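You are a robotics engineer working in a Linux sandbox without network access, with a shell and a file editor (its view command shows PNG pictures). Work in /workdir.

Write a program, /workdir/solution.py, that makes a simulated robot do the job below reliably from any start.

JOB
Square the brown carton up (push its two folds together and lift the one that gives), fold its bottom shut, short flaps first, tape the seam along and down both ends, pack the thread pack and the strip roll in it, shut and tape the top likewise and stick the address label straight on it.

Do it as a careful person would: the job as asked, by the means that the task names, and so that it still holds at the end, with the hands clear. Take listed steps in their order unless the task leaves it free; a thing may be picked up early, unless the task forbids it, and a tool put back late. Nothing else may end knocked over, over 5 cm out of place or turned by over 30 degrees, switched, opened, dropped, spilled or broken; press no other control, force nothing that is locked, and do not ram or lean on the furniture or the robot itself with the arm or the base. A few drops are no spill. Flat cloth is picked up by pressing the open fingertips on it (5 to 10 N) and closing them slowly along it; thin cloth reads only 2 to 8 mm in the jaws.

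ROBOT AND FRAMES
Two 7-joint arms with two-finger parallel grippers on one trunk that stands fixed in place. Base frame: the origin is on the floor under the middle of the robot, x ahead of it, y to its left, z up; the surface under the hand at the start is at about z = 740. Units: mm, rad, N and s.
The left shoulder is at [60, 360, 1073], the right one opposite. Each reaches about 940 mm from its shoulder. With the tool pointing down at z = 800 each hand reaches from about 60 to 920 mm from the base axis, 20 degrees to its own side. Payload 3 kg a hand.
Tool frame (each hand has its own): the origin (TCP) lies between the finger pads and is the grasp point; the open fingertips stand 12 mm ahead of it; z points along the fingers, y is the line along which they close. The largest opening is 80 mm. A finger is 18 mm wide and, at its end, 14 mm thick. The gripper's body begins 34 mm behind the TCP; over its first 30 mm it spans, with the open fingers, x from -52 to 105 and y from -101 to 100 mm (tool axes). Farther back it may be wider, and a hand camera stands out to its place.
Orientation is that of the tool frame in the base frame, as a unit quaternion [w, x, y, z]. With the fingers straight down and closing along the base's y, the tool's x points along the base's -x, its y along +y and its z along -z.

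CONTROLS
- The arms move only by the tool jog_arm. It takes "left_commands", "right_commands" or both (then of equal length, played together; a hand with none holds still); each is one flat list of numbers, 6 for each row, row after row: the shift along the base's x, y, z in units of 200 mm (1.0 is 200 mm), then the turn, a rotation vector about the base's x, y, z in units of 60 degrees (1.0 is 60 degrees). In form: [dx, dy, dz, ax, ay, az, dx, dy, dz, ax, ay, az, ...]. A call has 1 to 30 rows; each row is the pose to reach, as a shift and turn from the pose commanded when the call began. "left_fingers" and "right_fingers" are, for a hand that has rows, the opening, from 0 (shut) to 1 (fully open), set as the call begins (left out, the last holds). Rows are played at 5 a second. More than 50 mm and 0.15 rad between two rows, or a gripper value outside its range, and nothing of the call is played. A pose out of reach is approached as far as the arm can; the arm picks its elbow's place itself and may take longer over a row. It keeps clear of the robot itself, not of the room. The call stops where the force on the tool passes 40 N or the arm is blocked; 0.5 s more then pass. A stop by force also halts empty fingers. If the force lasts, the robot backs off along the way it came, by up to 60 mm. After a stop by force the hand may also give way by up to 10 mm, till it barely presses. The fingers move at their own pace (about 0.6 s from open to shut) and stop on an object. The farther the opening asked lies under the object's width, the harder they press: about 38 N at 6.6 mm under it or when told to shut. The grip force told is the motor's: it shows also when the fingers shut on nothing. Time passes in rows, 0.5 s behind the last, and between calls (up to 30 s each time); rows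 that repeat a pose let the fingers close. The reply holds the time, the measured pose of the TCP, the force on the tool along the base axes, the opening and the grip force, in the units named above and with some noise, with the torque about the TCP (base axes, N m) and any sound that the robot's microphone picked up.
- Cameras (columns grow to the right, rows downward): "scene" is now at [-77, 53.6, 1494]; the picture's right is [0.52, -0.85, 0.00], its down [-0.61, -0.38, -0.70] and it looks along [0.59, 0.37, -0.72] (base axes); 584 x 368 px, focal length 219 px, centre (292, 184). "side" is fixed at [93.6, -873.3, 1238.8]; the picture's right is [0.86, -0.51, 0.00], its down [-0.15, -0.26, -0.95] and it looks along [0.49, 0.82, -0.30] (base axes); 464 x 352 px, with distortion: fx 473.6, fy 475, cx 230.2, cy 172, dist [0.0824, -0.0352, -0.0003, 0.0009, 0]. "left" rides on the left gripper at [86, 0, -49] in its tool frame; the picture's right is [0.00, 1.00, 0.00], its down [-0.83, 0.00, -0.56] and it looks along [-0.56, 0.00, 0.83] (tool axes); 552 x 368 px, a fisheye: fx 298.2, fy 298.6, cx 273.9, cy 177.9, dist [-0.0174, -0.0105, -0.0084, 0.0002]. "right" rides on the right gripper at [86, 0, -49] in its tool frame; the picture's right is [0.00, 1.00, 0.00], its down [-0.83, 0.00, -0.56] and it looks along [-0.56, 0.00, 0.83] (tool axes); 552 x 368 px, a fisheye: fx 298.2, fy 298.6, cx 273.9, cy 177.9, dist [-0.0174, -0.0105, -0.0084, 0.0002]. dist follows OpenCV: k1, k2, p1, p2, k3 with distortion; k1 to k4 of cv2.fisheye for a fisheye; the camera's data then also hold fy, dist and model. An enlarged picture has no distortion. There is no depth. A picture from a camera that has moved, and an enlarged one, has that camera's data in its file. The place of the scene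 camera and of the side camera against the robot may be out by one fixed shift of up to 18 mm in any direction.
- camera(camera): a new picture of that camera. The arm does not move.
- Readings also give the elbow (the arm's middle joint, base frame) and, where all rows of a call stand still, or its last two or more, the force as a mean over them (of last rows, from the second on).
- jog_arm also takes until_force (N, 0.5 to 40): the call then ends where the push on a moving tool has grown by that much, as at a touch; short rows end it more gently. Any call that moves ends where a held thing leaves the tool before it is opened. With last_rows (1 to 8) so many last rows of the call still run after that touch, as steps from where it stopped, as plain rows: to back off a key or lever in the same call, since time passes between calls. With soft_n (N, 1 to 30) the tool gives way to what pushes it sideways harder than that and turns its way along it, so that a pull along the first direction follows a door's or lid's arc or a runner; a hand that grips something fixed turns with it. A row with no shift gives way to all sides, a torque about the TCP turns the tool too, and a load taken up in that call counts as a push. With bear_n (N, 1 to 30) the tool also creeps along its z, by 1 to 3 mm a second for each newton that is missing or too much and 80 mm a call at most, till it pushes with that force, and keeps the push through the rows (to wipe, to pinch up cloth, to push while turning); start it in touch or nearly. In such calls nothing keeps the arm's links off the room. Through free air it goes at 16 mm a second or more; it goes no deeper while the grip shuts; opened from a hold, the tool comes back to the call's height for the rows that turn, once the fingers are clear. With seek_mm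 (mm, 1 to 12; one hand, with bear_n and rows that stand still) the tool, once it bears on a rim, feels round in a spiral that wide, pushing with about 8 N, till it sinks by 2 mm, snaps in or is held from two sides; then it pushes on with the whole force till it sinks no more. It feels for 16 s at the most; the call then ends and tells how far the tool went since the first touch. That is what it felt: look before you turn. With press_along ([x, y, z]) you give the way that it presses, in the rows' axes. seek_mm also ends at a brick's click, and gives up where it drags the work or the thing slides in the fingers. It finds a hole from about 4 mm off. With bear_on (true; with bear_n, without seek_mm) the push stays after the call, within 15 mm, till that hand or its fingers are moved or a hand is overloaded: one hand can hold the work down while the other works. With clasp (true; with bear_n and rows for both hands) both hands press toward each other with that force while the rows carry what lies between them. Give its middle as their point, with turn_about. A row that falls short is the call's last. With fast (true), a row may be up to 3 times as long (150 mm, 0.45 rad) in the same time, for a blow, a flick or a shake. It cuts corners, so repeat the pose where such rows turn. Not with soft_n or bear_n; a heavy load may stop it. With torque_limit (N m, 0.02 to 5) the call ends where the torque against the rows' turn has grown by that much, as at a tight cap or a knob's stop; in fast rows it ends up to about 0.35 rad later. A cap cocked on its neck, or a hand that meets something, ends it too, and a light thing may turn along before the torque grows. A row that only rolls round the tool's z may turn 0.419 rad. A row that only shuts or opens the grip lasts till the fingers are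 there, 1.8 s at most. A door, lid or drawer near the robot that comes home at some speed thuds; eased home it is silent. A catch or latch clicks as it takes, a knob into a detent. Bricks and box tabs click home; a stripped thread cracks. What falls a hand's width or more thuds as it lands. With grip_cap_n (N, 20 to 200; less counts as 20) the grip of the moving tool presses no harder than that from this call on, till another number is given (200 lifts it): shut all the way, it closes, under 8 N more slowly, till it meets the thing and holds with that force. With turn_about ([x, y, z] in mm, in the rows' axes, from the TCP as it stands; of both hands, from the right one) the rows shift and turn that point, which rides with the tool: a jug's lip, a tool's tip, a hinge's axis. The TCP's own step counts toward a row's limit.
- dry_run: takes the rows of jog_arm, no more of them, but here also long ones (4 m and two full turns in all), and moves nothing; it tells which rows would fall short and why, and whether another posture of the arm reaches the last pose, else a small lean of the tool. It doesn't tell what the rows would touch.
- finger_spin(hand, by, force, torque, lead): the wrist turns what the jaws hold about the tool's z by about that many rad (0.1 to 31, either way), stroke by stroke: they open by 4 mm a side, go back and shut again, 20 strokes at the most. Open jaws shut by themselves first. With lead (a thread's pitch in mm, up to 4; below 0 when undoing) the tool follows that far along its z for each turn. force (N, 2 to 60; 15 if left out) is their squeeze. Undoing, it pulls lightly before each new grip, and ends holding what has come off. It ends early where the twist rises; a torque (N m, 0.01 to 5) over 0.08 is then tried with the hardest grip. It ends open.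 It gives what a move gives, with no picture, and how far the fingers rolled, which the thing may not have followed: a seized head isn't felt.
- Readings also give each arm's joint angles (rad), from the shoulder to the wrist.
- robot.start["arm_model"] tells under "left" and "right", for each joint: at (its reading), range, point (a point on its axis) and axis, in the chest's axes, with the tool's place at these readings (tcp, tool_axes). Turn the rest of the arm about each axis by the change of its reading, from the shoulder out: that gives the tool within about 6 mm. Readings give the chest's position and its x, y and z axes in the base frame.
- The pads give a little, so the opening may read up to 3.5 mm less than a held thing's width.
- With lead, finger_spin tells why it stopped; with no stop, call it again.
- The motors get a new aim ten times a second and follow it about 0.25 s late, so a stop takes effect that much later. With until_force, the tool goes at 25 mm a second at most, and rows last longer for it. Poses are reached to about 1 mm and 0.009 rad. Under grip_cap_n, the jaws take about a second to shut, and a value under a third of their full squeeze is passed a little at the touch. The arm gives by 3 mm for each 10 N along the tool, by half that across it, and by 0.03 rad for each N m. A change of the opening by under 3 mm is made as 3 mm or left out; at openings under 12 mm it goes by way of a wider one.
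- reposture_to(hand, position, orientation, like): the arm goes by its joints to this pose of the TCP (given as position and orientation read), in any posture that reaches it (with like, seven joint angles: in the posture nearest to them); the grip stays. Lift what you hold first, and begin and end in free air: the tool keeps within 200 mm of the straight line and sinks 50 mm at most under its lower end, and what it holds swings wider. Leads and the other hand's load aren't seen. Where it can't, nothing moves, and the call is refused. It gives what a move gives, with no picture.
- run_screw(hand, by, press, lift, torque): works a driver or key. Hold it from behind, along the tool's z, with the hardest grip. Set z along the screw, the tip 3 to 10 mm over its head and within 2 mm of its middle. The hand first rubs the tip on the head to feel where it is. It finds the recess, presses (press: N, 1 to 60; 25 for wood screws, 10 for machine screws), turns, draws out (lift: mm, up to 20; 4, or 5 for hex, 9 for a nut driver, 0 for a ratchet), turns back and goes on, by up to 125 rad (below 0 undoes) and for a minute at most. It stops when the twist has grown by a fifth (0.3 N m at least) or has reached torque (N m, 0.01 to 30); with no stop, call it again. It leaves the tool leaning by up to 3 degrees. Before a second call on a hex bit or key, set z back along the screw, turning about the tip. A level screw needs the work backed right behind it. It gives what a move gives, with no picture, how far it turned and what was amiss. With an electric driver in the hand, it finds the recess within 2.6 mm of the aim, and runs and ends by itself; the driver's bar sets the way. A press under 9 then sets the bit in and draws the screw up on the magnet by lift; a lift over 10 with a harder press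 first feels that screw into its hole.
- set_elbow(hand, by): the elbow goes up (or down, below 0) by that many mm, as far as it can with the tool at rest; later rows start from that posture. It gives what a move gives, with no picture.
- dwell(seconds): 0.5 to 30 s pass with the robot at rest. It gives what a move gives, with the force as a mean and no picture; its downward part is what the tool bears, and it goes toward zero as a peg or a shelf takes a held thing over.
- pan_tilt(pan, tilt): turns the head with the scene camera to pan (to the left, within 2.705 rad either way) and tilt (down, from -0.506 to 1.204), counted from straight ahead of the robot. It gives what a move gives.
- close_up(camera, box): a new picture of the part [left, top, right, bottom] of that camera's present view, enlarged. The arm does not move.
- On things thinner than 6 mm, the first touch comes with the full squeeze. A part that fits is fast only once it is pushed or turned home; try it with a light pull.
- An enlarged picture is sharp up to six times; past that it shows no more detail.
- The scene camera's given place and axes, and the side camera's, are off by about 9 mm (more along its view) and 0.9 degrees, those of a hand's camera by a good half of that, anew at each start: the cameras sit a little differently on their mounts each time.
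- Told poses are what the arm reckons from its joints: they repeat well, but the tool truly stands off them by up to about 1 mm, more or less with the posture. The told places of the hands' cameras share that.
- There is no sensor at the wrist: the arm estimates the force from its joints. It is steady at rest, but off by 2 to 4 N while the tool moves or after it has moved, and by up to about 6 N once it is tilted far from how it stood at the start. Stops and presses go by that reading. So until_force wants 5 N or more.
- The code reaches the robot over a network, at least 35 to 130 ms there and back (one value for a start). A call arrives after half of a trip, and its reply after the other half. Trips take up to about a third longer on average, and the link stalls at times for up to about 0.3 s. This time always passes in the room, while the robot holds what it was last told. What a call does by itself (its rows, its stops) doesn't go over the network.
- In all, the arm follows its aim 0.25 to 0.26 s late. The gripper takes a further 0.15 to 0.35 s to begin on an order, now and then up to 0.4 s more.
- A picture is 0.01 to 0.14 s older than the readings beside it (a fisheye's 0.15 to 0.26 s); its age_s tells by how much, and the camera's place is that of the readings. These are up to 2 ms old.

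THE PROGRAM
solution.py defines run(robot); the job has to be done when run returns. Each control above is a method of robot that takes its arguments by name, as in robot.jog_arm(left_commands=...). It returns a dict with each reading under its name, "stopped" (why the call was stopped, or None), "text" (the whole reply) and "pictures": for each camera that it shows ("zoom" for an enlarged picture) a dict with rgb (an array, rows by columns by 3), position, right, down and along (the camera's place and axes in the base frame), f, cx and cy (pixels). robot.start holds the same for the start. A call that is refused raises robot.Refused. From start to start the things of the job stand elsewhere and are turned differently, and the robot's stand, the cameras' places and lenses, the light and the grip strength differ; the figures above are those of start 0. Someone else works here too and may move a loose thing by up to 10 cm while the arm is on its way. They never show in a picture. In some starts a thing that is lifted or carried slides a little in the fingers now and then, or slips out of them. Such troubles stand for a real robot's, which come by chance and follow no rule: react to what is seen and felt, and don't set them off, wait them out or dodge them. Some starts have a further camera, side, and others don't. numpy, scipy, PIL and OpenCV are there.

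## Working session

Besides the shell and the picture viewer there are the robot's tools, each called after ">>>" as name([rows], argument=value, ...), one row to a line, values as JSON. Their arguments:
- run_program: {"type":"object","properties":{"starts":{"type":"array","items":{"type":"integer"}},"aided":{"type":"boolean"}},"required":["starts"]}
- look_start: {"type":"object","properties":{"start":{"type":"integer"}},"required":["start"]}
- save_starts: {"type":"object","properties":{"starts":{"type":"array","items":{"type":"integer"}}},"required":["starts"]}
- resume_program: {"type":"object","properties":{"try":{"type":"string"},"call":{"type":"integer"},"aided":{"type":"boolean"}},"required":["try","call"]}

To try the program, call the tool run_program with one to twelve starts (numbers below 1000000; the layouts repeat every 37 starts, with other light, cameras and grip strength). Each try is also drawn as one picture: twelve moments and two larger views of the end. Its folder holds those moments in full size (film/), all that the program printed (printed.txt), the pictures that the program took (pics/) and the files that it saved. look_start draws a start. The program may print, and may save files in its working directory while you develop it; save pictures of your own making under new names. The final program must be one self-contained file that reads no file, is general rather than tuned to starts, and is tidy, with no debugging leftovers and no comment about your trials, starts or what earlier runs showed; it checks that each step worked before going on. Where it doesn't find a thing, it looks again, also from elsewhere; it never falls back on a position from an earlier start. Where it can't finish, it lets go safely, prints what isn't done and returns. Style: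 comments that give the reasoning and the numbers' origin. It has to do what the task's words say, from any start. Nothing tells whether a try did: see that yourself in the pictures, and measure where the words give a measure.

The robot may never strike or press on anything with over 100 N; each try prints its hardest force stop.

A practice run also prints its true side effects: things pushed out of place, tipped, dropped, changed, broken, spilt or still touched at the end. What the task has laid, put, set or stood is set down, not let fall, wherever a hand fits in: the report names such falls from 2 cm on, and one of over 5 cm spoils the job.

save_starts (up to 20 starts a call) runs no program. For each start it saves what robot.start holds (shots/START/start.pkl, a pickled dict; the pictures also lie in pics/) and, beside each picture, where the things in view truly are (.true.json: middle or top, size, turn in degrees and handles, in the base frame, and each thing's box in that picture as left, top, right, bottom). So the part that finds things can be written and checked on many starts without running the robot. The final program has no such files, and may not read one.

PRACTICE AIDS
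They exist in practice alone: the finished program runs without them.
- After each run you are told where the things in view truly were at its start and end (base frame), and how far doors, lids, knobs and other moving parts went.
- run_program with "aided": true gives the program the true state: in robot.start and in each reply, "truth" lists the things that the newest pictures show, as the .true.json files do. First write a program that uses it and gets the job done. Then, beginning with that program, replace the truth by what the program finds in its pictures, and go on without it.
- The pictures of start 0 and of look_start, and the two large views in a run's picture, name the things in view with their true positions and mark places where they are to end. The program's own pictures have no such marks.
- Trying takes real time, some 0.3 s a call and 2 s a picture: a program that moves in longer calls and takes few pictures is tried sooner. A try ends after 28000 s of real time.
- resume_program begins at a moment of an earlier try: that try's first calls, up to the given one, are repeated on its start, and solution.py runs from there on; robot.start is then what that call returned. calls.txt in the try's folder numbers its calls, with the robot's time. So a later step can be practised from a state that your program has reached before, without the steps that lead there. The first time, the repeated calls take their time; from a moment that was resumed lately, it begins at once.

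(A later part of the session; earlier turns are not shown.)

```bash
cd /workdir; cat src/a_geom.py src/b_vision.py
```

```text
"""Makes up a carton, packs it, tapes it and labels it, with two arms.

Things are found by fitting their known outlines to their colours in the hands' pictures; the hand
cameras' mounts are first measured on the flat carton. The carton is drawn to a work place that both
hands get all round, and every later move is laid out in the carton's own axes. It is measured anew
after each step, which is also the check that the step worked. Card springs back, so each crease is
bent past its goal, or held till the tape is on. Sizes are those of the things themselves; pushes are
set as depths, from the arm's give of 3 mm for 10 N along the tool and half that across it.
"""
import cv2
import numpy as np
from scipy.spatial.transform import Rotation

# Lengths are in mm and angles in degrees throughout, except for joint angles (rad).
TABLE = 740.0
X, Y, Z = np.eye(3)
LEFT, RIGHT = "left", "right"
SIDES = ((LEFT, 1), (RIGHT, -1))


class Trouble(Exception):
    """A step that did not work."""


# ---------------------------------------------------------------- geometry

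def vec(*values):
    return np.array(values, float)


def unit(v):
    return np.asarray(v, float) / np.linalg.norm(v)


def sin(angle):
    return np.sin(np.radians(angle))


def cos(angle):
    return np.cos(np.radians(angle))


def wrap(angle, period=360):
    return (angle + period / 2) % period - period / 2


def rot(axis, angle):
    return Rotation.from_rotvec(unit(axis) * np.radians(angle)).as_matrix()


def down(yaw=0):
    """Fingers straight down; at yaw 0 they close along y and the camera is on the robot's side."""
    return rot(Z, yaw) @ np.diag([-1.0, 1.0, -1.0])


def placed(points, place):
    """Points given in a thing's own axes, for the thing at place = (x, y, yaw)."""
    c, s = cos(place[2]), sin(place[2])
    return np.asarray(points, float) @ vec([c, s, 0], [-s, c, 0], [0, 0, 1]) + vec(place[0], place[1], 0)


def block(xs, ys, zs):
    return np.array([(x, y, z) for x in xs for y in ys for z in zs], float)


def drum(x, y, radius, zs):
    return np.array([(x + radius * cos(a), y + radius * sin(a), z) for a in range(0, 360, 15) for z in zs])


# ---------------------------------------------------------------- seeing

class Camera:
    """What is learnt about one camera: the table's tint in it, and the error of its mount."""

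    def __init__(self):
        self.tint = None
        self.mount = np.zeros(6)    # shift (mm) and turn (degrees) in the camera's own axes


class View:
    """A picture, with its colours counted from the grey of the table, which takes out the cast."""

    def __init__(self, picture, camera, opening=None):
        self.data, self.camera = picture, camera
        self.position = vec(*picture["position"])
        self.axes = np.column_stack([picture[k] for k in ("right", "down", "along")])
        rgb = cv2.GaussianBlur(picture["rgb"].astype(np.float32), (0, 0), 0.8) + 4    # 4 calms black
        red, green, blue = np.log(rgb).transpose(2, 0, 1)
        rows, columns = np.indices(red.shape)
        self.usable = np.ones(red.shape, np.float32)
        if opening is not None:     # a hand's picture has black corners, and its fingers from row 245 on
            aside = np.abs(columns - picture["cx"])
            self.usable[(rows > 245) & ((aside > 1.1 * opening) | (rows > 320))] = 0
            self.usable[np.hypot(aside, rows - picture["cy"]) > 290] = 0
        colours = np.dstack([red - green, blue - green, np.log(rgb.mean(2))])
        top = self.from_above(np.dstack([colours, self.usable]), grid((340, 900), (-450, 450), 8), TABLE)
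        table = top[top[..., 3] > 0.99][:, :3]
        if camera.tint is None:
            camera.tint = np.median(table[:, :2], axis=0)
        grey = table[np.abs(table[:, :2] - camera.tint).max(1) < 0.12, 2]
        level = np.median(grey if len(grey) > 50 else colours[..., 2])
        self.red, self.blue, self.light = (colours - (*camera.tint, level)).astype(np.float32).transpose(2, 0, 1)

    def seen_from(self, points):
        """Points in the camera's axes."""
        mount = self.camera.mount
        return ((points - self.position) @ self.axes - mount[:3]) @ Rotation.from_rotvec(
            np.radians(mount[3:])).as_matrix()

    def pixels(self, points):
        x, y, z = np.moveaxis(self.seen_from(points), -1, 0)
        d = self.data
        if d.get("model") == "fisheye":
            r = np.hypot(x, y) + 1e-9
            t = np.minimum(np.arctan2(r, z), 1.3)
            scale = t * np.polyval([*d["dist"][::-1], 1], t * t) / r
        else:
            scale = 1 / np.maximum(z, 1)
        return np.stack([d["cx"] + d["f"] * x * scale, d["cy"] + d.get("fy", d["f"]) * y * scale], -1)

    def from_above(self, image, cells, height):
        """The image as it lies on a level plane; zero where the camera doesn't see."""
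        return sample(image, self.pixels(np.dstack([cells, np.full(cells.shape[:2], height)])))

    def likeness(self, colour):
        """From -1 (not that colour) to 1; 0 where the picture can't tell."""
        return np.clip(np.min(colour(self), axis=0), -1, 1) * self.usable


def grid(xs, ys, pitch):
    return np.dstack(np.meshgrid(np.arange(*xs, pitch), np.arange(*ys, pitch), indexing="ij")).astype(float)


def sample(image, pixels):
    pixels = np.clip(pixels, -9, 9999).astype(np.float32)
    return cv2.remap(image.astype(np.float32), pixels[..., 0], pixels[..., 1], cv2.INTER_LINEAR)


# Each limit lies about half way between the thing's (red, blue) and what surrounds it: table (0, 0),
# card (0.2, -0.3), the gun's red (0.95, -0.1), its tape (0.37, -0.65), pack (0.7, 0.55), roll (0.7, -1.5).
def brown(v):
    return (v.red - 0.10) / 0.05, (v.red - v.blue - 0.27) / 0.1, (0.55 - v.red) / 0.05


def card(v):
    """Brown, or the pale brown (0.09, -0.1) of an upright face that catches the light."""
    return ((v.red - 0.05) / 0.04, (v.red - v.blue - np.interp(v.light, (-0.6, -0.25), (0.27, 0.14))) / 0.1,
            (0.55 - v.red) / 0.05)


def red(v):
    return (v.red + 0.35 * v.blue - 0.50) / 0.1, (0.25 - v.blue) / 0.1, (v.blue + 0.7) / 0.1


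def red_or_tape(v):
    return (v.red - v.blue - 0.72) / 0.1, (v.blue + 1.0) / 0.1


def purple(v):
    return (v.red - 0.30) / 0.1, (v.blue - 0.22) / 0.1


def orange(v):
    return (v.red - 0.42) / 0.1, (-0.65 - v.blue) / 0.1


def white(v):
    """The label against its feeder (0.35 and -0.9 in light), with the print wiped out."""
    return (cv2.morphologyEx(v.light, cv2.MORPH_CLOSE, np.ones((5, 5))) + 0.2) / 0.15,


def paper(v):
    """The label against the carton too."""
    return *white(v), (0.09 - v.red) / 0.04


def search(view, colour, solids, around, reach, yaws, plate=None):
    """Slides the thing's silhouette over a top view: the place that is most its colour inside and least
    so in a rim around. Gives that place and a mark that is 1 for a perfect match. A `plate` on one side
    of the thing hides it from that side."""
    pitch = 3
    height = np.mean([s[:, 2].mean() for s in solids])
    half = int(2 * np.abs(np.vstack(solids)[:, :2]).max() / pitch) + 12
    pad = reach + half * pitch
    cells = grid(*[(c - p, c + p) for c, p in zip(around[:2], np.broadcast_to(pad, 2))], pitch)
    top = view.from_above(view.likeness(colour), cells, height)
    eye, best = view.position, (None, -np.inf)
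    for yaw in yaws:
        inside = np.zeros((2 * half + 1,) * 2, np.uint8)
        for solid in solids if plate is None else (*solids, plate):
            rays = placed(solid, (*around[:2], yaw)) - eye
            flat = (eye + rays * (height - eye[2]) / rays[:, 2:])[:, :2] - around[:2]
            if solid is not plate or np.linalg.det(rays[:3]) < 0:
                cv2.fillConvexPoly(inside, cv2.convexHull(np.rint(flat[:, ::-1] / pitch + half).astype(np.int32)),
                                   int(solid is not plate))
        rim = cv2.dilate(inside, np.ones((9, 9))) - inside
        marks = cv2.matchTemplate(top, np.float32(inside / inside.sum() - rim / rim.sum()) / 2, cv2.TM_CCORR)
        i, j = np.unravel_index(marks.argmax(), marks.shape)
        if marks[i, j] > best[1]:
            best = vec(*cells[i + half, j + half], yaw), marks[i, j]
    return best


def outline(view, solids):
    """Points on the silhouette of several convex solids, as weights on their stacked corners, with the
    silhouette's outward direction in the picture."""
    corners = np.vstack(solids)
    local = view.seen_from(corners)
    flat = local[:, :2] / np.maximum(local[:, 2:], 1)
    hulls, first = [], 0
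    for solid in solids:
        hulls.append(first + cv2.convexHull(np.float32(flat[first:first + len(solid)] * 1000),
                                            returnPoints=False)[:, 0])
        first += len(solid)
    start, end = np.concatenate(hulls), np.concatenate([np.roll(h, -1) for h in hulls])
    count = np.ceil(np.linalg.norm(flat[end] - flat[start], axis=1) * view.data["f"] / 4).astype(int).clip(1, 80)
    share = np.concatenate([(np.arange(n) + 0.5) / n for n in count])[:, None]
    start, end = np.repeat(start, count), np.repeat(end, count)
    weights = np.eye(len(corners))[start] * (1 - share) + np.eye(len(corners))[end] * share

    def outward(along):
        return along[:, ::-1] * (1, -1) / (np.linalg.norm(along, axis=1, keepdims=True) + 1e-12)

    points = weights @ local
    beyond = points[:, :2] / np.maximum(points[:, 2:], 1) + outward(flat[end] - flat[start]) * 3 / view.data["f"]
    free = points[:, 2] > 20
    for hull in hulls:
        normals = outward(flat[np.roll(hull, -1)] - flat[hull])
        free &= (beyond @ normals.T - (flat[hull] * normals).sum(1)).max(1) > 0
    points = weights @ corners
    normals = outward(view.pixels(points + 0.01 * (corners[end] - corners[start])) - view.pixels(points))
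    free &= sample(view.usable, view.pixels(points)[None])[0] > 0.99
    return weights[free], normals[free]


def fit(views, colour, shape, guess, doubt, spans=(16, 12, 8, 5, 4, 4)):
    """Bends the numbers in `guess` till the silhouette of shape(numbers) lies on the colour's edges in all
    views; `doubt` is how far each may be off. Gives them and the share of the outline that matches."""
    maps = [view.likeness(colour) for view in views]
    numbers, doubt, share = np.array(guess, float), np.array(doubt, float), 0.0
    for span in spans:
        solids, edges, total = shape(numbers), [], 0
        offsets = np.arange(-span, span + 0.1, 0.25)
        for view, likeness in zip(views, maps):
            weights, normals = outline(view, solids)
            if len(weights):
                pixels = view.pixels(weights @ np.vstack(solids))
                # Summed up from inside to outside, the likeness peaks on the edge.
                sums = sample(likeness, pixels[:, None] + normals[:, None] * offsets[:, None]).cumsum(1)
                found = (sums.max(1) - sums[:, 0] > 3) & (sums.max(1) - sums[:, -1] > 3)
                target = (pixels * normals).sum(1) + offsets[sums.argmax(1)] + 0.125
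                edges.append((view, weights[found], normals[found], target[found]))
                total += len(weights)

        def misses(values):
            corners = np.vstack(shape(values))
            return np.concatenate([(v.pixels(w @ corners) * n).sum(1) - t for v, w, n, t in edges] or [[]])

        for _ in range(3):
            miss = misses(numbers)
            slopes = np.column_stack([(misses(numbers + 0.01 * e) - miss) / 0.01 for e in np.eye(len(numbers))])
            # Neighbouring points err alike, so each counts a tenth; far-off ones count less still.
            trust = 0.1 / (1 + (miss / (span / 4)) ** 2)
            numbers = numbers - np.linalg.solve(slopes.T * trust @ slopes + np.diag(doubt ** -2),
                                                slopes.T * trust @ miss + (numbers - guess) / doubt ** 2)
        share = (np.abs(misses(numbers)) < 2).sum() / max(total, 30)
    return numbers, share


def rigid(solids):
    return lambda place: [placed(s, place) for s in solids]
```

```bash
cd /workdir; sed -n 420,990p src/f_job.py
```

```text
            count = int(np.ceil(max(np.linalg.norm(change[:2]) / 80, abs(change[2]) / 14)))
            for k in range(count):
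                arms.tuck()
                arms.move(pressing(start + change * (k + 1) / count, 759), step=20, turn=4)
        arms.shift(BOTH, 30 * Z, step=15)
        arms.move({hand: (arms.aim[hand][0] + vec(0, 60 * side, 70), None) for hand, side in SIDES})
        self.rest()
        self.where[FLAT] = route[-1]

    def measure_walls(self, angle):
        return self.measure(887, lambda place, n: tube(place, n[0]), [angle], [15])[0]

    def push_open(self):
        """Pushes the folds together and lifts the right one till the walls stand upright. Let go, they sink
        back more than half way."""
        arms, flat = self.arms, self.where[FLAT]
        self.carton = vec(*placed(70 * Y, flat)[:2], flat[2])

        def between(angle, press, lift=0, lean=None):
            lean = np.interp(angle, (15, 45), (10, 25)) if lean is None else lean
            return {LEFT: pusher(angle, press, lift + np.interp(angle, (8, 16), (0, 3)), lean), RIGHT: lifter(angle, press, lift)}

        arms.swing(LEFT, between(2, -20, 150)[LEFT], PUSHING, at=self.carton)
        arms.hover(RIGHT, placed(vec(0, -200, 1000), flat), 90)
        arms.move(between(2, -20, 50), at=self.carton, fingers=50)
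        arms.move(between(2, -20, 8), at=self.carton, step=15)
        # The arms give by 10.5 each at the 25 N that it takes; the higher the fold, the less is needed.
        arms.move(between(2, -20), between(2, 10.5), at=self.carton, step=4, hold=2)
        dbg(self, "squeeze", arms.force(LEFT), arms.force(RIGHT))
        arms.move(*(between(a, np.interp(a, (8, 14, 22, 45, 90), (10.5, 7, 4, 3, 2)))
                    for a in (3.5, 5, 6.5, 8, 10, 12, 14, 16, 19, *range(22, 91, 4))), at=self.carton, hold=1)
        dbg(self, "up", arms.force(LEFT), arms.force(RIGHT))
        arms.move(*(between(a, np.interp(a, (30, 50), (-4, 0)), lean=25) for a in range(85, 29, -5)), at=self.carton)
        arms.move({hand: (arms.aim[hand][0] + vec(0, 25 * side, 5), None) for hand, side in SIDES}, step=8)

    def square_up(self):
        """Opens the carton, then bends it past square so that it stays."""
        arms = self.arms
        self.push_open()
        angle = self.measure_walls(35)
        start = self.carton

        def slid(poses, a):
            """The carton slides over to the work place before the right hand begins to bear on it."""
            by = np.interp(a, (angle, 72), (0, self.bench[1] - start[1])) * Y
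            return {hand: (position + by, turn) for hand, (position, turn) in poses.items()}

        def press(a):
            return np.interp(a, (22, 45, 90, 100), (3, 2, 1.5, 0))

        def astride(a):
            return bender(a, press(a), np.interp(a, (angle, angle + 7, 75, 90, 105, 125), (0, 2, 1, -6, -5, -1)))

        arms.swing(LEFT, pusher(angle, -25, 150, 25), PUSHING, at=start)
        arms.hover(RIGHT, placed(bender(angle, -32, 160)[0], start), start[2])
        arms.move({LEFT: pusher(angle, -25, 40, 25), RIGHT: bender(angle, -32, 55)}, at=start, fingers=50)
        arms.move({LEFT: pusher(angle, -10, 1.5, 25), RIGHT: bender(angle, -32, 0)}, at=start, step=10)
        arms.move({LEFT: pusher(angle, 2.5, 1.5, 25), RIGHT: bender(angle, 2.5, 0)}, at=start, step=6)
        dbg(self, "astride", arms.force(LEFT), arms.force(RIGHT))
        arms.move(*(slid({LEFT: pusher(a, press(a), 1.5, 25), RIGHT: astride(a)}, a) for a in (*np.arange(angle + 5, 87, 5), 89, 93)),
                  at=start, step=14, hold=1)
        dbg(self, "square", arms.force(LEFT), arms.force(RIGHT))
        arms.shift([LEFT], 12 * Y, step=3)
        arms.shift([LEFT], vec(0, 18, 5))
        arms.shift([LEFT], vec(0, 30, 200))
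        self.carton = vec(*placed((self.bench[1] - start[1]) * Y, start)[:2], start[2])
        furthest = 130      # held there for 30 s, the creases come back to square
        for _ in range(3):
            arms.go(RIGHT, *(astride(a) for a in np.linspace(95, furthest, 9)), at=self.carton, step=13, hold=1)
            arms.call("dwell", seconds=30)
            dbg(self, "bent", arms.force(RIGHT))
            arms.go(RIGHT, *(bender(a, press(a), np.interp(a, (95, 125), (2, -1))) for a in np.linspace(furthest - 4, 95, 8)),
                    at=self.carton, step=13, hold=1)
            arms.shift([RIGHT], vec(0, -30, 50), step=15)
            left = self.measure_walls(90)
            if left > 87.5:
                return
            # Not yet square: the right hand alone presses on the top wall and draws it over again.
            furthest = min(furthest + 90 - left, 138)
            self.rest([LEFT])
            position, turn = bender(90, -5, 0)
            position = position + vec(0, 140 * -cos(left), 140 * (sin(left) - 1))
            arms.go(RIGHT, (position + 100 * Z, turn), (position + 20 * Z, turn), at=self.carton, fingers=50)
            arms.go(RIGHT, (position - 5 * Z, turn), at=self.carton, step=4, hold=1)
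        raise Trouble("the carton doesn't stay square")

    # ------------------------------------------------------------ turning the carton

    def tip(self, half, heights, contact, pitch, opening, like=None):
        """Clasps the carton between the fingertips of both hands, lifts it, tips it away by 90 degrees
        and sets it down at the work place. `heights` are its middle's before, on the way and after;
        `contact` is the fingers' place (x, z) from that middle, and `pitch` their turn at the start."""
        arms, start, end = self.arms, self.carton, self.bench

        def clasp(share, height, squeeze):
            place = start + (end - start) * share
            tipped = rot(Z, place[2]) @ rot(Y, 90 * share)
            turn = rot(Y, pitch) @ rot(X, -80) @ down(90)
            poses = pair((vec(contact[0], half - squeeze, contact[1]) - turn @ vec(9, 0, 12), turn))
            return {hand: (vec(*place[:2], height) + tipped @ p, tipped @ r) for hand, (p, r) in poses.items()}

        before, lifted, after = heights
        if like:
            for hand, pose in clasp(0, before + 200, -60).items():
                arms.swing(hand, pose, like)
        arms.move(clasp(0, before + 110, -35), fingers=opening)
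        arms.move(clasp(0, before, -20), step=25)
        arms.move(clasp(0, before, 8), step=4, hold=2)
        dbg(self, "clasp", arms.force(LEFT), arms.force(RIGHT))
        if arms.force(LEFT)[1] - arms.force(RIGHT)[1] < 12:
            raise Trouble("the carton isn't between the hands")
        arms.move(clasp(0, before + 10, 8), *(clasp(k, lifted, 8) for k in np.linspace(0, 1, 7)), clasp(1, after + 10, 8),
                  step=12, turn=5)
        arms.move(clasp(1, after, 8), step=4, hold=1)
        arms.move(clasp(1, after, -8), step=4)
        arms.move(clasp(1, after, -35), clasp(1, after + 110, -45), step=30)
        self.carton = end.copy()

    def stand_up(self):
        self.tip(HALF_LONG, (TABLE + HALF_WIDE, 893, ON_FLAPS + 2), (0, 25), -45, 70, CLASPING)
        self.carton[2] = 90     # the seam now runs across
        if np.abs(self.measure_flaps(ON_FLAPS, 0, 0)).max() > 20:
            raise Trouble("the carton doesn't stand on its flaps")

    def turn_over(self):
        self.tip(HALF_WIDE, (ON_FLAPS, 905, TABLE + HALF_LONG), (0, 0), -90, 50, TIPPING)
        self.tip(HALF_WIDE, (TABLE + HALF_LONG, 905, ON_BOTTOM), (-26, 15), -90, 50)
        if np.abs(self.measure_flaps(ON_BOTTOM, 0, 0)).max() > 25:
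            raise Trouble("the carton doesn't stand upright")

    # ------------------------------------------------------------ folding

    def fold_bottom_ends(self):
        """The inner finger of each open hand pushes a short flap in and down past shut, so that it stays."""
        arms = self.arms

        def astride(out, up):
            return pair((vec(0, out + 40, ON_FLAPS + 60.5 + up), down()))

        for _ in range(2):
            across = self.carton - (0, 0, 90)
            arms.move(astride(140, 200), astride(130, 40), at=across, fingers=80, step=30)
            arms.move(*(astride(*p) for p in ((95, 38), (82, 33), (82, -26))), at=across, step=5)
            arms.move(*(astride(*p) for p in ((84, -30), (86, -33), (89, -35), (92, -36), (95, -36))), at=across, step=2, hold=10)
            arms.move(astride(82, -15), astride(82, 30), at=across, step=10)
            arms.move(astride(82, 100), at=across)
            if self.measure_flaps(ON_FLAPS, 90, 0)[:2].min() > 65:
                return
        raise Trouble("the short flaps spring back")

    def fold_bottom_sides(self):
        """Turns the carton by one long flap till the seam points ahead, then folds both long flaps."""
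        arms, start = self.arms, self.carton - (0, 0, 90)
        self.rest([LEFT])
        pinch = (vec(71.75, 0, ON_FLAPS + 99.5), down(90))
        arms.go(RIGHT, (pinch[0] + 75 * Z, pinch[1]), at=start, fingers=30)
        arms.go(RIGHT, pinch, at=start, step=15)
        if not 1.5 < arms.grip(RIGHT, 0) < 6:
            raise Trouble("the long flap isn't between the fingers")
        end = self.bench - (0, 0, 90)
        arms.go(RIGHT, *(arms.absolute(pinch, start + (end - start) * k, None) for k in np.arange(1, 10) / 9), hold=1)
        arms.grip(RIGHT, 30)
        arms.shift([RIGHT], 60 * Z, step=20)
        self.carton = self.bench.copy()
        self.measure_flaps(ON_FLAPS, 90, 0, hidden=True)
        for hand, pose in at_long_flaps(ON_FLAPS, 128, 160, 70).items():
            arms.swing(hand, pose, FOLDING, at=self.carton)
        arms.move(at_long_flaps(ON_FLAPS, 38, 60, 70), at=self.carton, fingers=40)
        arms.move(*(at_long_flaps(ON_FLAPS, *folding(a, np.interp(a, (30, 80), (58, 42))), 70)
                    for a in (0, 20, 40, 55, 70, 80, 88)),
                  at_long_flaps(ON_FLAPS, -42, 8, 70), at=self.carton, step=4, hold=15)
        self.leave_flaps(ON_FLAPS)

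    def leave_flaps(self, middle):
        """The long flaps spring back about half way; from there one hand can shut both."""
        self.arms.move(*(at_long_flaps(middle, *p, 70) for p in ((-27, 45), (28, 70), (110, 130))), at=self.carton, step=15)
        if self.measure_flaps(middle, 90, 45, hidden=True)[2:].min() < 28:
            raise Trouble("the long flaps spring back")

    def spread(self):
        """Bends the top's long flaps outward, to make room for the body of the hand that packs."""
        arms = self.arms
        over = spreading(0) + (-4, 0)
        for hand, pose in at_long_flaps(ON_BOTTOM, 100, 200, 45).items():
            arms.swing(hand, pose, FOLDING, at=self.carton)
        arms.move(at_long_flaps(ON_BOTTOM, *(over + (0, 60)), 45), at_long_flaps(ON_BOTTOM, *(over + (0, 25)), 45),
                  at=self.carton, fingers=40)
        arms.move(*(at_long_flaps(ON_BOTTOM, *p, 45) for p in (over, *map(spreading, (0, 10, 20, 30, 45, 60, 75, 90, 100)))),
                  at=self.carton, step=5, hold=10)
        arms.move(*(at_long_flaps(ON_BOTTOM, *p, 45) for p in (*map(spreading, (90, 75, 60, 45)), (120, 120))),
                  at=self.carton, step=12)
        if self.measure_flaps(ON_BOTTOM, 0, -50)[2:].max() > -35:
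            raise Trouble("the long flaps don't stay spread")

    def pack(self, thing):
        """The pack goes in at the far end and the roll at the other, each with the hand's camera towards
        the middle, where there is room for it. The hand's body stops at the rim, the goods 10 over the floor."""
        arms, low = self.arms, 805
        if thing is PACK:
            (x, y), yaw, inward = (25, 10), 0, 0
        else:
            x, y, _ = max(block((-44, 44), (-10, 10), (797,)), key=lambda p: np.linalg.norm(self.packed - p, axis=1).min())
            yaw, inward = -180 * (x < 0), -12 * np.sign(x)
        self.rest()
        for _ in range(4):
            _, position, _ = self.take(thing)
            over = placed(vec(x + inward, y, low + 190), self.carton)
            if (self.carry(LEFT, (vec(*position[:2], over[2]), None), step=25)
                    and self.carry_over(LEFT, over, yaw + self.carton[2])
                    and self.carry(LEFT, (vec(x + inward, y, low + 48), None), at=self.carton, step=15)
                    and self.carry(LEFT, (vec(x, y, low + 44), None), (vec(x, y, low), None), at=self.carton, step=4, hold=1)):
                dbg(self, "in", arms.force(LEFT))
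                del self.held[LEFT]
                arms.grip(LEFT, self.lie[thing].width + 10)
                arms.go(LEFT, (vec(x, y, low + 44), None), (vec(x + inward, y, low + 50), None), at=self.carton, step=15)
            self.packed = self.look_inside(thing)
            if self.packed is not None:
                del self.where[thing]
                self.measure_flaps(ON_BOTTOM, 0, -55)
                return
            self.measure_flaps(ON_BOTTOM, 0, -55)
            self.rest()
        raise Trouble(f"the {thing.name} keeps slipping out")

    def look_inside(self, thing):
        """The places, in the carton's axes, that show the thing's colour in there; None if it isn't in."""
        self.arms.rise([LEFT], 995)
        self.arms.hover(LEFT, placed(vec(60, 0, 1000), self.carton), self.carton[2])
        self.arms.go(LEFT, (vec(53, 0, 990), rot(Y, 28) @ down()), at=self.carton, fingers=80)    # the camera looks down
        view, cells = self.view(LEFT), block(range(-96, 97, 4), range(-68, 69, 4), (797,))
        seen = cells[sample(view.likeness(thing.colour), view.pixels(placed(cells, self.carton))[None])[0] > 0]
        dbg(self, "inside", 16 * len(seen), seen.sum(0) / max(len(seen), 1))
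        return seen if len(seen) > 60 else None     # 1000 mm2, less than half the roll's end

    def fold_top(self):
        """The goods keep the short flaps from being bent past shut, so one hand holds them down while the
        other brings the first long flap over them."""
        arms, rim = self.arms, ON_BOTTOM + LONG_HINGE

        def astride(out, up):
            return {LEFT: (vec(out + 40, 0, rim + 10.5 + up), down(-90)), RIGHT: (vec(-out - 40, 0, rim + 10.5 + up), down(90))}

        def fold(hand):
            arms.swing(hand, at_long_flaps(ON_BOTTOM, 130, 150, 70)[hand], FOLDING, at=self.carton)
            arms.go(hand, *(at_long_flaps(ON_BOTTOM, *p, 70)[hand] for p in ((110, 60), (100, -8), folding(-80) - (0, 8))),
                    at=self.carton, fingers=50, step=15)
            arms.go(hand, *(at_long_flaps(ON_BOTTOM, *folding(a), 70)[hand]
                            for a in (-80, -70, -55, -40, -20, 0, 20, 40, 55, 70, 80)), at=self.carton, step=6, hold=1)

        shut = at_long_flaps(ON_BOTTOM, *(folding(90, 42) - (0, 6)), 70)
        arms.move({LEFT: (vec(170, 114, rim + 200), None), RIGHT: (vec(-170, -114, rim + 200), None)},
                  astride(130, 130), astride(130, 40), at=self.carton, fingers=80)
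        arms.move(*(astride(*p) for p in ((95, 38), (82, 33), (82, -13))), at=self.carton, step=5, hold=10)
< truncated lines 254-288 >
...lf.seat()
            if abs(swivel) < 3 + attempt and abs(sunk) < 6 + attempt:
                return
            self.return_gun()
        raise Trouble("the tape gun keeps slipping")

    def right_gun(self):
        """A gun that has slipped out may stand on an edge or lie plate up: gets it back onto its plate."""
        arms = self.arms
        self.where[FALLEN_GUN] = self.where[GUN]
        for _ in range(6):
            place = self.where[GUN] = self.find(FALLEN_GUN)
            lie = self.lie[FALLEN_GUN]
            if lie is ON_PLATE:
                return
            grip = vec(-85 if lie is FLIPPED else -45, 0, lie.grip)
            arms.hover(RIGHT, placed(grip + 220 * Z, place), place[2])
            arms.go(RIGHT, (grip + 40 * Z, None), at=place, fingers=50)
            if not arms.go(RIGHT, (grip, None), at=place, step=8, until_force=10):
                (self.flip_gun if lie is FLIPPED else self.topple_gun)(place)
        raise Trouble("the tape gun doesn't get back onto its plate")

    def topple_gun(self, place):
        """Twists it 15 degrees past its tipping point, so high that the hand's body clears the table."""
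        arms, side = self.arms, 1 if self.lie[FALLEN_GUN] is ON_ROLLER else -1
        turn = rot(Y, 6) @ rot(X, -40 * side) @ down()
        arms.grip(RIGHT, 0, grip_cap_n=200)
        self.held[RIGHT] = FALLEN_GUN
        if self.carry(RIGHT, (vec(-45, 20 * side, 790), turn), at=place, turn=4):
            del self.held[RIGHT]
            arms.grip(RIGHT, 70)
            arms.go(RIGHT, (vec(-45, 20 * side, 790) - 80 * turn[:, 2], None), at=place, step=10)

    def flip_gun(self, place):
        """Lifted by its tail in a light grip, the gun swivels till it hangs 20 off the vertical. Then its
        head is set down the other way round, and the tail is lowered."""
        arms, (x, y), length = self.arms, GUN_SPOT, 275       # from that grip to the gun's far end
        arms.grip(RIGHT, 0, grip_cap_n=20)
        self.held[RIGHT] = FALLEN_GUN
        up = [(placed(vec(190 - length * cos(a), 0, 765 + length * sin(a)), place), None) for a in range(10, 71, 10)]
        over = [(vec(x, y + 110 - length * cos(a), 772 + (length - 10) * sin(a)), rot(X, min(1.15 * a, 70)) @ down(-90))
                for a in range(70, -1, -10)]
        if self.carry(RIGHT, *up, (vec(x, y, 1040), down(-90)), *over, step=15, turn=4):
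            del self.held[RIGHT]
            arms.grip(RIGHT, 40)
            self.where[FALLEN_GUN] = vec(x, y - 65, 90)

    def seat(self):
        """By how much the gun has swivelled between the pads and slid towards the fingertips, from its
        handle's edges in the hand's picture. The handle's corners are round, so it looks square."""
        position, turn = self.arms.pose(RIGHT)
        handle = block((-11, 120), (-11, 11), (-11, 11))

        def shape(n):
            return [position + (handle @ rot(Z, -n[2]) @ rot(Y, -n[0]) + (0, n[3], n[1])) @ turn.T]

        numbers, _ = fit([self.view(RIGHT)], red, shape, np.zeros(4), (10, 10, 5, 5), (40, 24, 12, 6, 4, 4))
        dbg(self, "seat", numbers, "%.2f" % _)
        return numbers[:2]

    def return_gun(self, *by_way_of):
        self.where[GUN] = vec(*GUN_SPOT, -90)
        if not (self.carry(RIGHT, *by_way_of, GUN_READY, at=self.bench) and self.carry(RIGHT, *GUN_RISING[::-1], step=30)):
            self.take(GUN)
        self.put_back(RIGHT)
        self.rest([RIGHT])

    def seal(self, middle):
        top = middle + LONG_HINGE + 1.75
        for _ in range(3):
            self.rest()
            self.fetch_gun()
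            self.hold_shut(top, -67)
            kept = self.keeps(RIGHT, lambda: self.tape(top))
            self.stand_off(top)
            self.rest([LEFT])
            if not kept:
                self.rest([RIGHT])
                self.measure_flaps(middle, 90, 60, hidden=True)     # the gun may have hit the carton
                continue
            x, y, _ = self.arms.aim[RIGHT][0] - self.bench
            self.return_gun((vec(x, y, 1100), None), gun_pose(vec(0, -60, 990), 12))
            self.measure_shut(middle)
            if self.taped(top):
                return
        raise Trouble("the tape doesn't hold the flaps")

    def taped(self, top):
        """Looks from two opposite corners: the seam and both ends must be redder than the card beside them."""
        self.arms.move(pair((vec(0, 150, top + 140), down(-90))), at=self.carton - (0, 0, 58))
        shares = []
        for hand, side in SIDES:
            view = self.view(hand)
            for line in (block(side * np.arange(0, 96, 5), (0,), (top,)),
                         block((side * HALF_LONG,), (0,), top - np.arange(8, 41, 3))):
                middle, *beside = (sample(view.red, view.pixels(placed(line + y * Y, self.carton))[None]) for y in (0, -45, 45))
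                shares.append(np.mean(middle - np.mean(beside, axis=0) > 0.05))     # tape adds 0.18, or 0.1 seen aslant
                dbg(self, "tape", (100 * (middle - np.mean(beside, axis=0))).astype(int))
        self.arms.move(pair((vec(0, 150, top + 200), down(-90))), at=(*self.carton[:2], 0))
        return min(shares) > 0.7

    def tape(self, top):
        """Runs the gun's roller up the far end, along the seam towards the robot and down the near end.
        Each point is (x, height over the top, lean of the gun[, side that is pressed, force])."""
        arms = self.arms
        shift, length = 4.0, ROLLER[0]       # learnt by touch: the ends' offset along x, the roller's reach
        far, on_top, near, end = X, Z, -X, HALF_LONG + 8.5      # the roller is soft: 8.5 from the wall
        seated = arms.opening(RIGHT)
        deep = 42       # with the tape's loose end, a good half of the wall, as on the leaflet

        def roll(*points, step=5, turn=3):
            """Gives how far (x, z) the roller stays from the last point: 0 if it presses as asked."""
            arms.go(RIGHT, *(gun_pose(vec(x + shift, 0, top + up), lean, length, seat, *push) for x, up, lean, *push in points),
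                    at=self.carton, step=step, turn=turn, hold=1)
            (x, up, _, *push), (position, axes) = points[-1], arms.pose(RIGHT)
            lever = axes @ roller_in_hand(length, seat)
            # A weak grip is levered open: the handle then turns in it by the extra opening over the fingers' 18.
            give = max(arms.opening(RIGHT) - seated - 0.2, 0) / 18 * np.sign(np.cross(lever, sum(push, np.zeros(3)))[1])
            roller = position + rot(Y, np.degrees(give)) @ lever - placed(vec(x + shift, 0, top + up), self.carton)
            dbg(self, "roll", points[-1][:3], roller, "shift %.1f L %.1f" % (shift, length), arms.force(RIGHT), arms.now["right_torque"][1], arms.opening(RIGHT), arms.heard.count("rip"))
            if np.linalg.norm(arms.force(RIGHT)) > 18:
                raise Trouble("the tape gun is caught on the carton")
            return (rot(Z, -self.carton[2]) @ roller)[[0, 2]]

        def lean_on(point):
            nonlocal shift
            for _ in range(7):
                miss = roll(point, step=3)[0]
                shift += miss
                if abs(miss) < 1:
                    return
            raise Trouble("the roller doesn't find the carton's end")

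        # The push on a wall slowly levers a weak grip open, so more is asked towards the end of each wall.
        creep = np.clip(2 * (29 - arms.now["right_grip_force"]), 2, 16)
        for attempt in range(3):
            seat = self.seat()
            roll((end + 21, 60, -15), step=40, turn=8)
            roll((end + 15, -deep, -15), (end + 7, -deep, -20), step=10, turn=4)
            lean_on((end, -deep, -22, (6 + attempt) * far))
            arms.heard = ""
            roll((end, -3 + 0.2 * creep, -22, (6 + attempt + creep) * far), step=7)
            roll((end, -3, -22, 3 * far), step=8)
            if "rip" in arms.heard:
                break
            roll((end + 15, -3, -15), (end + 21, 60, -15), step=10)
            shift += 2
        else:
            raise Trouble("the tape doesn't stick to the carton's end")
        # Round the edge without a push, and down well past the flaps' ends, which would catch the roller.
        roll((end + 2, 10, -22), (end - 2, 19, -20), (92, 18, -15), step=3)
        if abs(roll((89, 12, -15, 7 * on_top), (75, 12, -15, 7 * on_top), step=3)[0]) > 6:
            raise Trouble("the roller is caught at the carton's edge")
        arms.heard = ""
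        self.stand_off(top)
        for x, lean, force in ((55, 5, 10), (10, 12, 10), (-40, 12, 10), (-70, 25, 9), (-90, 42, 6)):
            miss = roll((x, 12, lean, force * on_top), step=6)[1]
            if lean < 20:
                length += 0.6 * miss
                shift -= 0.6 * miss * sin(22)
        if "rip" not in arms.heard:
            raise Trouble("no tape comes off the roll")
        # Pressing on the near end would slide the carton away, so the left hand holds it again.
        self.hold_shut(top, 78)
        roll((-101, 12, 45, 6 * on_top), step=3)
        # Till it bears on the wall, the roller is up to 8 higher than asked, and it mustn't land on the edge.
        roll((-116, 12, 52), (-124, 4, 60), (-122, -13, 62), step=3)
        shift -= 2
        lean_on((-end, -13, 62, 6 * near))
        roll((-end, -deep, 50, (5.5 + 0.75 * creep) * near), step=7)
        arms.heard = ""
        for lean in (46, 42, 38, 34, 30):       # tilting brings the blade onto the tape
            roll((-end, -deep, lean, (2 + 0.75 * creep) * near))
            if "snap" in arms.heard:
                break
        else:
            raise Trouble("the tape doesn't tear off")
        roll((-end - 25, -deep, lean))

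    # ------------------------------------------------------------ the label

    def peel(self):
        """The left hand takes the label by its free end and draws it up off the feeder. Gives the hand's
        turn in the label's axes."""
        arms, end = self.arms, vec(-48, 0, 815)     # 9 in from that end
        for attempt in range(5):
            place = self.find(LABEL)
            turn = peeling(np.clip(22 - place[2], 20, 45))      # keeps the arm's posture, and its elbow off the wall
            arms.swing(LEFT, (end + (-70, 0, 170), turn), PEELING, at=place)
            arms.go(LEFT, (end + (-70, 0, 110), turn), at=place, fingers=36, step=20)
            if not self.still_at(LABEL, place, 7 + attempt):
                continue
            arms.go(LEFT, (end + (-50, 0, 3), turn), at=place, step=20)
            arms.go(LEFT, (end + 3 * Z, turn), (end + 22 * Z, turn), at=place, step=6, hold=1)
            arms.grip(LEFT, 0, grip_cap_n=200)
            arms.go(LEFT, *((end + (-back, 0, up), turn) for back, up in ((10, 40), (25, 70), (40, 110), (60, 200))),
                    at=place, step=10)
            if self.paper_share(placed(block(range(-20, 51, 10), range(-30, 31, 10), (815,)), place)) < 0.6:
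                return turn
        raise Trouble("the label doesn't come off its feeder")

    def paper_share(self, points):
        view = self.view(LEFT)
        likeness = sample(view.likeness(paper), view.pixels(points)[None])
        share = np.sum(likeness > 0) / max(np.count_nonzero(likeness), 1)
        dbg(self, "paper", share)
        return share

    def label(self):
        """The left hand lays the label down, far end first; the right hand presses that end on and then
        dabs all over it. It goes lengthwise beside the seam, as on the leaflet."""
        arms, middle = self.arms, vec(-18, 30, ON_BOTTOM + LONG_HINGE + 1.75)    # leaves the hand's body off the carton
        self.rest()
        turn = self.peel()

        def over(x, y, z, turn=None):
            return middle + (x, y, z), turn

        arms.go(LEFT, over(-18, 100, 150, turn), over(-18, 0, 110), at=self.carton, hold=2)
        # The label hangs from the fingers; they go back as they sink, so that it lies down flat.
        arms.go(LEFT, over(-19, 0, 85), over(-30, 0, 68), over(-39, 0, 48), over(-46, 0, 27), at=self.carton, step=5, hold=1)
        if self.paper_share(placed(middle + block(range(20, 51, 10), range(-30, 31, 10), (0,)), self.carton)) < 0.5:
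            raise Trouble("the label didn't come along")
        arms.go(RIGHT, over(97, -180, 130, down(90)), over(42, 0, 60, down(180)), over(42, 0, 25), at=self.carton, fingers=0)
        arms.go(RIGHT, over(42, 0, 8), at=self.carton, step=3, hold=2)      # 4 into the top, about 12 N
        arms.go(LEFT, over(-45, 0, 29), at=self.carton, fingers=14, hold=3)
        arms.go(LEFT, over(-58, 0, 32), over(-83, 0, 40), at=self.carton, step=3)
        arms.go(RIGHT, over(42, 0, 28), over(110, -110, 60), at=self.carton, step=20)        # lets the left hand rise
        arms.go(LEFT, over(-65, 0, 90), at=self.carton)
        arms.hover(LEFT, vec(400, 360, 1080))
        for x, y in ((17, 0), (-13, 0), (-43, 0), (-43, 22), (0, 22), (43, 22), (43, -22), (0, -22), (-43, -22)):
            arms.go(RIGHT, over(x, y, 28), over(x, y, 17), at=self.carton, step=15)
            arms.go(RIGHT, over(x, y, 8), at=self.carton, step=3, hold=2)
            arms.shift([RIGHT], 20 * Z, step=10)
        arms.go(RIGHT, over(57, -140, 150, down(90)), at=self.carton)
        self.rest([RIGHT])
        if not self.labelled(middle):
            raise Trouble("the label isn't straight on the carton")
        self.rest()

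    def labelled(self, middle):
        self.arms.hover(LEFT, placed(middle + (-50, 0, 170), self.carton))
        self.arms.grip(LEFT, 80)
        aim = vec(*placed(middle, self.carton)[:2], self.carton[2])
        place, share = fit([self.view(LEFT)], paper, rigid([LABEL.solids[0] + (middle[2] - LABEL.top) * Z]), aim, (10, 10, 5))
        dbg(self, "label", place - aim, share)
        return share > 0.5 and abs(place[2] - aim[2]) < 5

    # ------------------------------------------------------------ giving up

    def let_go(self):
        """Puts back what the hands hold and takes them clear, each as far as it can be done."""
        for hand, side in SIDES:
            try:
                if hand not in self.held:
                    self.arms.grip(hand, max(self.arms.opening(hand), 30))
                    self.arms.shift([hand], vec(0, 15 * side, 30), step=5)
                elif hand == RIGHT:
                    self.return_gun()
                else:
                    self.put_back(hand)
                self.rest([hand])
            except (Trouble, self.arms.robot.Refused) as trouble:
                print(f"The {hand} hand can't get clear: {trouble}")


def run(robot):
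    job = Job(robot)
    steps = job.steps()
    for number, (_, step) in enumerate(steps):
        try:
            step()
        except (Trouble, robot.Refused) as trouble:
            print(f"Stopped: {trouble}. Not done: {'; '.join(what for what, _ in steps[number:])}.")
            job.let_go()
            return
    print("The carton is packed, taped and labelled.")
```

```bash
cd /workdir; sed -n 670,712p src/f_job.py; cat dev/mk.py; cat dev/ex.py; ls dev; cat dev/hook*.py
```

```text
        arms.move({LEFT: (vec(170, 114, rim + 200), None), RIGHT: (vec(-170, -114, rim + 200), None)},
                  astride(130, 130), astride(130, 40), at=self.carton, fingers=80)
        arms.move(*(astride(*p) for p in ((95, 38), (82, 33), (82, -13))), at=self.carton, step=5, hold=10)
        arms.move(astride(82, 30), astride(100, 90), at=self.carton, step=12)
        arms.go(RIGHT, (vec(-100, -250, rim + 190), None), at=self.carton)
        arms.go(LEFT, (vec(0, 40, rim + 110), None), (vec(0, 40, rim + 50), None), at=self.carton)
        arms.go(LEFT, (vec(0, 40, rim + 8), None), at=self.carton, step=5, hold=1)
        fold(RIGHT)
        arms.go(LEFT, (vec(0, 40, rim + 60), None), (vec(0, 220, rim + 200), None), at=self.carton, step=20)
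        arms.go(RIGHT, shut[RIGHT], at=self.carton, step=3, hold=1)
        fold(LEFT)
        arms.move(shut, at=self.carton, step=3, hold=25)
        self.leave_flaps(ON_BOTTOM)

    # ------------------------------------------------------------ taping

    def hold_shut(self, top, x):
        """The left hand, open across the seam, presses both long flaps down with about 15 N."""
        self.arms.hover(LEFT, placed(vec(x, 0, top + 120), self.carton), self.carton[2])
        self.arms.go(LEFT, (vec(x, 0, top + 65), None), at=self.carton, fingers=70)
        self.arms.go(LEFT, (vec(x, 0, top + 5), None), at=self.carton, step=5, hold=1)
        dbg(self, "hold", self.arms.force(LEFT))

    def stand_off(self, top):
        self.arms.shift([LEFT], 27 * Z, step=6)
        self.arms.rise([LEFT], top + 100)
        self.arms.hover(LEFT, placed(vec(40, 230, top + 130), self.carton))

    def fetch_gun(self):
        """Takes the gun and turns it upright beside the carton. If it has slid in the fingers, they
        hold it less firmly, so it is put down and taken anew."""
        arms = self.arms
        for attempt in range(6):
            self.take(GUN)
            if not (self.carry(RIGHT, *gun_route(self.where[GUN], (*GUN_SPOT, -90)), *GUN_RISING, step=30)
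                    and self.keeps(RIGHT, lambda: arms.swing(RIGHT, GUN_READY, TAPING, at=self.bench))):
                continue
            swivel, sunk = self.seat()
            if abs(swivel) < 3 + attempt and abs(sunk) < 6 + attempt:
                return
            self.return_gun()
        raise Trouble("the tape gun keeps slipping")

# usage: mk.py [final] | mk.py until [run step]
import sys,glob,pickle,os
src=''.join(open(f).read() for f in sorted(glob.glob('/workdir/src/*.py')))
if sys.argv[1]=='final':
    src=''.join(l for l in src.splitlines(True) if 'dbg(' not in l)
else:
    res=None
    if len(sys.argv)>2:
        res=glob.glob('/workdir/runs/%s*/state_%s.pkl'%(sys.argv[2],sys.argv[3]))[0]; print(res,'call',pickle.load(open(res,'rb'))[3])
    src+='\nRESUME=%r; UNTIL=%s; LETGO=%s; QUIET=True; OFFSET=%s\n'%(res,sys.argv[1],bool(os.environ.get("LETGO")),os.environ.get("OFF",0))+open('/workdir/dev/hook.py').read()
open('/workdir/solution.py','w').write(src); compile(src,'solution.py','exec')
# ex.py RUN STEP < body : build an experiment; body defines exp(job, arms)
import sys,glob,os
os.system('python3 /workdir/dev/mk.py 12 %s %s'%(sys.argv[1],sys.argv[2]))
s=open('/workdir/solution.py').read()
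s=s.replace("    for i, (what, step) in enumerate(job.steps()):\n        if i < first","    if CALL: A = pickle.load(open(RESUME.rsplit('/', 1)[0] + '/aims.pkl', 'rb')); job.arms.aim = A[max(n for n in A if n <= CALL)]; DEV['n'] = CALL\n    return exp(job, job.arms)\n    for i, (what, step) in enumerate(job.steps()):\n        if i < first")
s+='''
CALL='''+(sys.argv[3] if len(sys.argv)>3 else '0')+'''
def tr(job,*a):
    job.arms.call("camera",camera="scene"); dbg(job,*a,*["%s%s F%s"%(h[0],job.arms.pose(h)[0],job.arms.force(h)) for h in BOTH])
'''+sys.stdin.read()
open('/workdir/solution.py','w').write(s); compile(s,'s','exec')
__pycache__
cam.py
ed.py
ex.py
film.sh
final_v0.py
final_v1.py
fitnull.py
hook.py
kin.py
last.sh
layouts.py
lg.py
lib0.py
loop_gun.py
m.png
m2.png
mk.py
mont.py
off.py
opt.py
p.sh
seat_t.py
sim.py
srch.py
steps.py
summ.py
t1.py
t2.py
t3.py
t4.py
t5.py
t6.py
vt.py


# ================= dev hook =================
import pickle, json, sys, time
np.set_printoptions(precision=1, suppress=True, linewidth=200)
_call = Arms.call
DEV = {"n": 0, "ey": 0, "F": 0}
def _logged(self, name, **k):
    try: r = _call(self, name, **k); DEV["n"] += 1
    except self.robot.Refused as e: print('  REFUSED after #%d' % DEV['n'], name, k.get('hand'), k.get('position'), e); raise
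    DEV["ey"] = max(DEV["ey"], self.now["left_elbow"][1])
    with open("log.jsonl", "a") as f:
        f.write(json.dumps({"n": DEV["n"], "name": name, "args": k, "r": {a: b for a, b in r.items() if a not in ("pictures", "arm_model")}}, default=lambda o: np.asarray(o).tolist()) + "\n")
    keep = [l for l in r["text"].split("\n") if not l.startswith(("clock", "left_", "right_", "chest", "head pan", "left joints", "right joints", "stops so far", "hardest", "taken", "heard: rip")) and "f, cx and cy" not in l]
    keep = [l for l in keep if "as much as was asked" not in l]
    if name == "reposture_to" and np.abs(np.subtract(k["like"], r[k["hand"] + "_joint angles"])).max() > 0.25: print("  #%d POSTURE" % DEV["n"], k["hand"], np.round(k["like"], 2).tolist(), r[k["hand"] + "_joint angles"])
    if keep: print("  #%d" % DEV["n"], name, " | ".join(keep)[:220])
    if self.now["left_elbow"][1] > 402 and name != "camera": print("  #%d ELBOW" % DEV["n"], self.now["left_elbow"], self.now["left_position"])
    return r
Arms.call = _logged
def _keep_aims(name):
    old = getattr(Arms, name)
    def new(self, *a, **k):
        try: return old(self, *a, **k)
        finally: DEV.setdefault("aims", {})[DEV["n"]] = dict(self.aim); pickle.dump(DEV["aims"], open("aims.pkl", "wb"))
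    setattr(Arms, name, new)
_keep_aims("move"); _keep_aims("swing")
def _truth(job): return {t["name"]: t for t in job.arms.now.get("truth", [])}
def dbg(job, tag, *a):
    T = _truth(job); c = T.get("brown carton")
    o = " C %s y%s t%s" % (c["centre"], c["yaw"], c["tilt"]) if c else ""
    o += " " + " ".join("%s:%d" % ("".join(w[0] for w in n.split()[2:]), t["now"]) for n, t in sorted(T.items()) if "now" in t)
    if tag in ("survey", "tape"): o = ""
    if tag in ("roll", "hold"): o = o.split(" bbf")[0]
    print("  #%d" % DEV["n"], tag, *a, "||" + o if T else "")
def _wrap(name, f):
    old = getattr(Job, name)
    def new(self, *a, **k):
        r = old(self, *a, **k); f(self, r, *a, **k); return r
    setattr(Job, name, new)
_fit = fit
def fit(views, colour, shape, guess, doubt, *a, **k):
    r = _fit(views, colour, shape, guess, doubt, *a, **k); DEV["fit"] = r
    ims = []
    for v in views:
        im = np.clip(v.data["rgb"] * 1.4, 0, 255).astype(np.uint8); S = shape(r[0]); w, n = outline(v, S)
        for u, vv in v.pixels(w @ np.vstack(S)):
            if 0 <= u < im.shape[1] - 1 and 0 <= vv < im.shape[0] - 1: im[int(round(vv)), int(round(u))] = (0, 255, 0)
        ims.append(im)
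    cv2.imwrite("fit_%03d.png" % DEV["n"], np.hstack(ims)[..., ::-1])
    return r
def _spot(job, r, thing, *a, **k):
    t = _truth(job).get({"carton": "brown carton", "tape gun": "red tape gun", "fallen tape gun": "red tape gun"}.get(thing.name, thing.name)); e = ""
    if t and r is not None:
        c = vec(*t["centre"][:2]); y = t["yaw"]
        if thing is FLAT: c = c + 70 * vec(cos(y), sin(y))
        if thing in (GUN, FALLEN_GUN): c = vec(*t["handles"][0][:2]) + 56 * vec(cos(y), sin(y))
        e = "err %s" % vec(*(r[:2] - c), wrap(r[2] - y, 90) if thing is not ROLL else 0)
    print("  #%d spot" % DEV["n"], thing.name, r, "lie%d" % thing.lies.index(job.lie.get(thing, thing.lies[0])), "tilt%s" % (t and t.get("tilt")), "share %.2f" % DEV.get("fit", (0, 0))[1], e)
_wrap("spot", _spot)
def _keeps(job, r, hand, *a):
    if not r: print("  #%d SLIP" % DEV["n"], hand, job.arms.pose(hand)[0], job.arms.pose(hand)[1][:, 2], "after %.1f s" % (job.arms.now["clock"] - DEV.get("t0", 0)))
_wrap("keeps", _keeps)
_grip = Arms.grip
def _g(self, hand, opening, **k):
    r = _grip(self, hand, opening, **k)
    if "grip_cap_n" in k: DEV["t0"] = self.now["clock"]
    return r
Arms.grip = _g
for _n in ("measure", "calibrate"):
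    _wrap(_n, lambda job, r, *a, _n=_n, **k: dbg(job, _n, DEV["fit"][0], "share %.2f" % DEV["fit"][1]))
def run(robot):
    job = Job(robot); first = 0
    if RESUME:
        job.arms.now.setdefault("arm_model", pickle.load(open("/workdir/shots/0/start.pkl", "rb"))["arm_model"])
        first, state, aim, DEV["n"] = pickle.load(open(RESUME, "rb"))
        for c, (t, m) in state.pop("cams").items(): job.cameras[c].tint, job.cameras[c].mount = t, m
        things = {t.name: t for t in (*THINGS, FALLEN_GUN)}
        state["where"] = {things[k]: v for k, v in state["where"].items()}
        state["home"] = {things[k]: v for k, v in state.get("home", {}).items()}
        state["lie"] = {t: t.lies[state.get("lie", {}).get(t.name, 0)] for t in THINGS}; state["fallen"] = {things[k] for k in state.get("fallen", ())} | {FALLEN_GUN}
        state["held"] = {h: things[k] for h, k in state["held"].items()}
        job.__dict__.update(state); job.arms.aim = aim
    for i, (what, step) in enumerate(job.steps()):
        if i < first: continue
        if i > UNTIL: break
        state = {k: v for k, v in job.__dict__.items() if k not in ("arms", "cameras", "where", "held")}
        state["cams"] = {c: (v.tint, v.mount) for c, v in job.cameras.items()}
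        state["where"] = {k.name: v for k, v in job.where.items()}
        state["home"] = {k.name: v for k, v in job.home.items()}
        state["lie"] = {t.name: t.lies.index(l) for t, l in job.lie.items()}; state["fallen"] = [t.name for t in job.fallen]
        state["held"] = {h: k.name for h, k in job.held.items()}
        pickle.dump((i, state, job.arms.aim, DEV["n"]), open("state_%d.pkl" % i, "wb"))
        print("STEP", i, what, "@", DEV["n"], "t=%.0f" % job.arms.now["clock"], "ey %.0f" % DEV["ey"]); DEV["ey"] = 0
        try:
            step()
        except (Trouble, robot.Refused) as e:
            import traceback; traceback.print_exc(limit=-4, file=sys.stdout)
            print("FAILED", what, e, "@", DEV["n"])
            if LETGO: job.let_go()
            break
    if "after" in globals():
        try: after(job, job.arms)
        except (Trouble, robot.Refused) as e:
            import traceback; traceback.print_exc(limit=-4, file=sys.stdout); print("FAILED after", e, "@", DEV["n"])
    print(" " * 3000 if QUIET else "", "END @", DEV["n"], "ey %.0f" % DEV["ey"])
```

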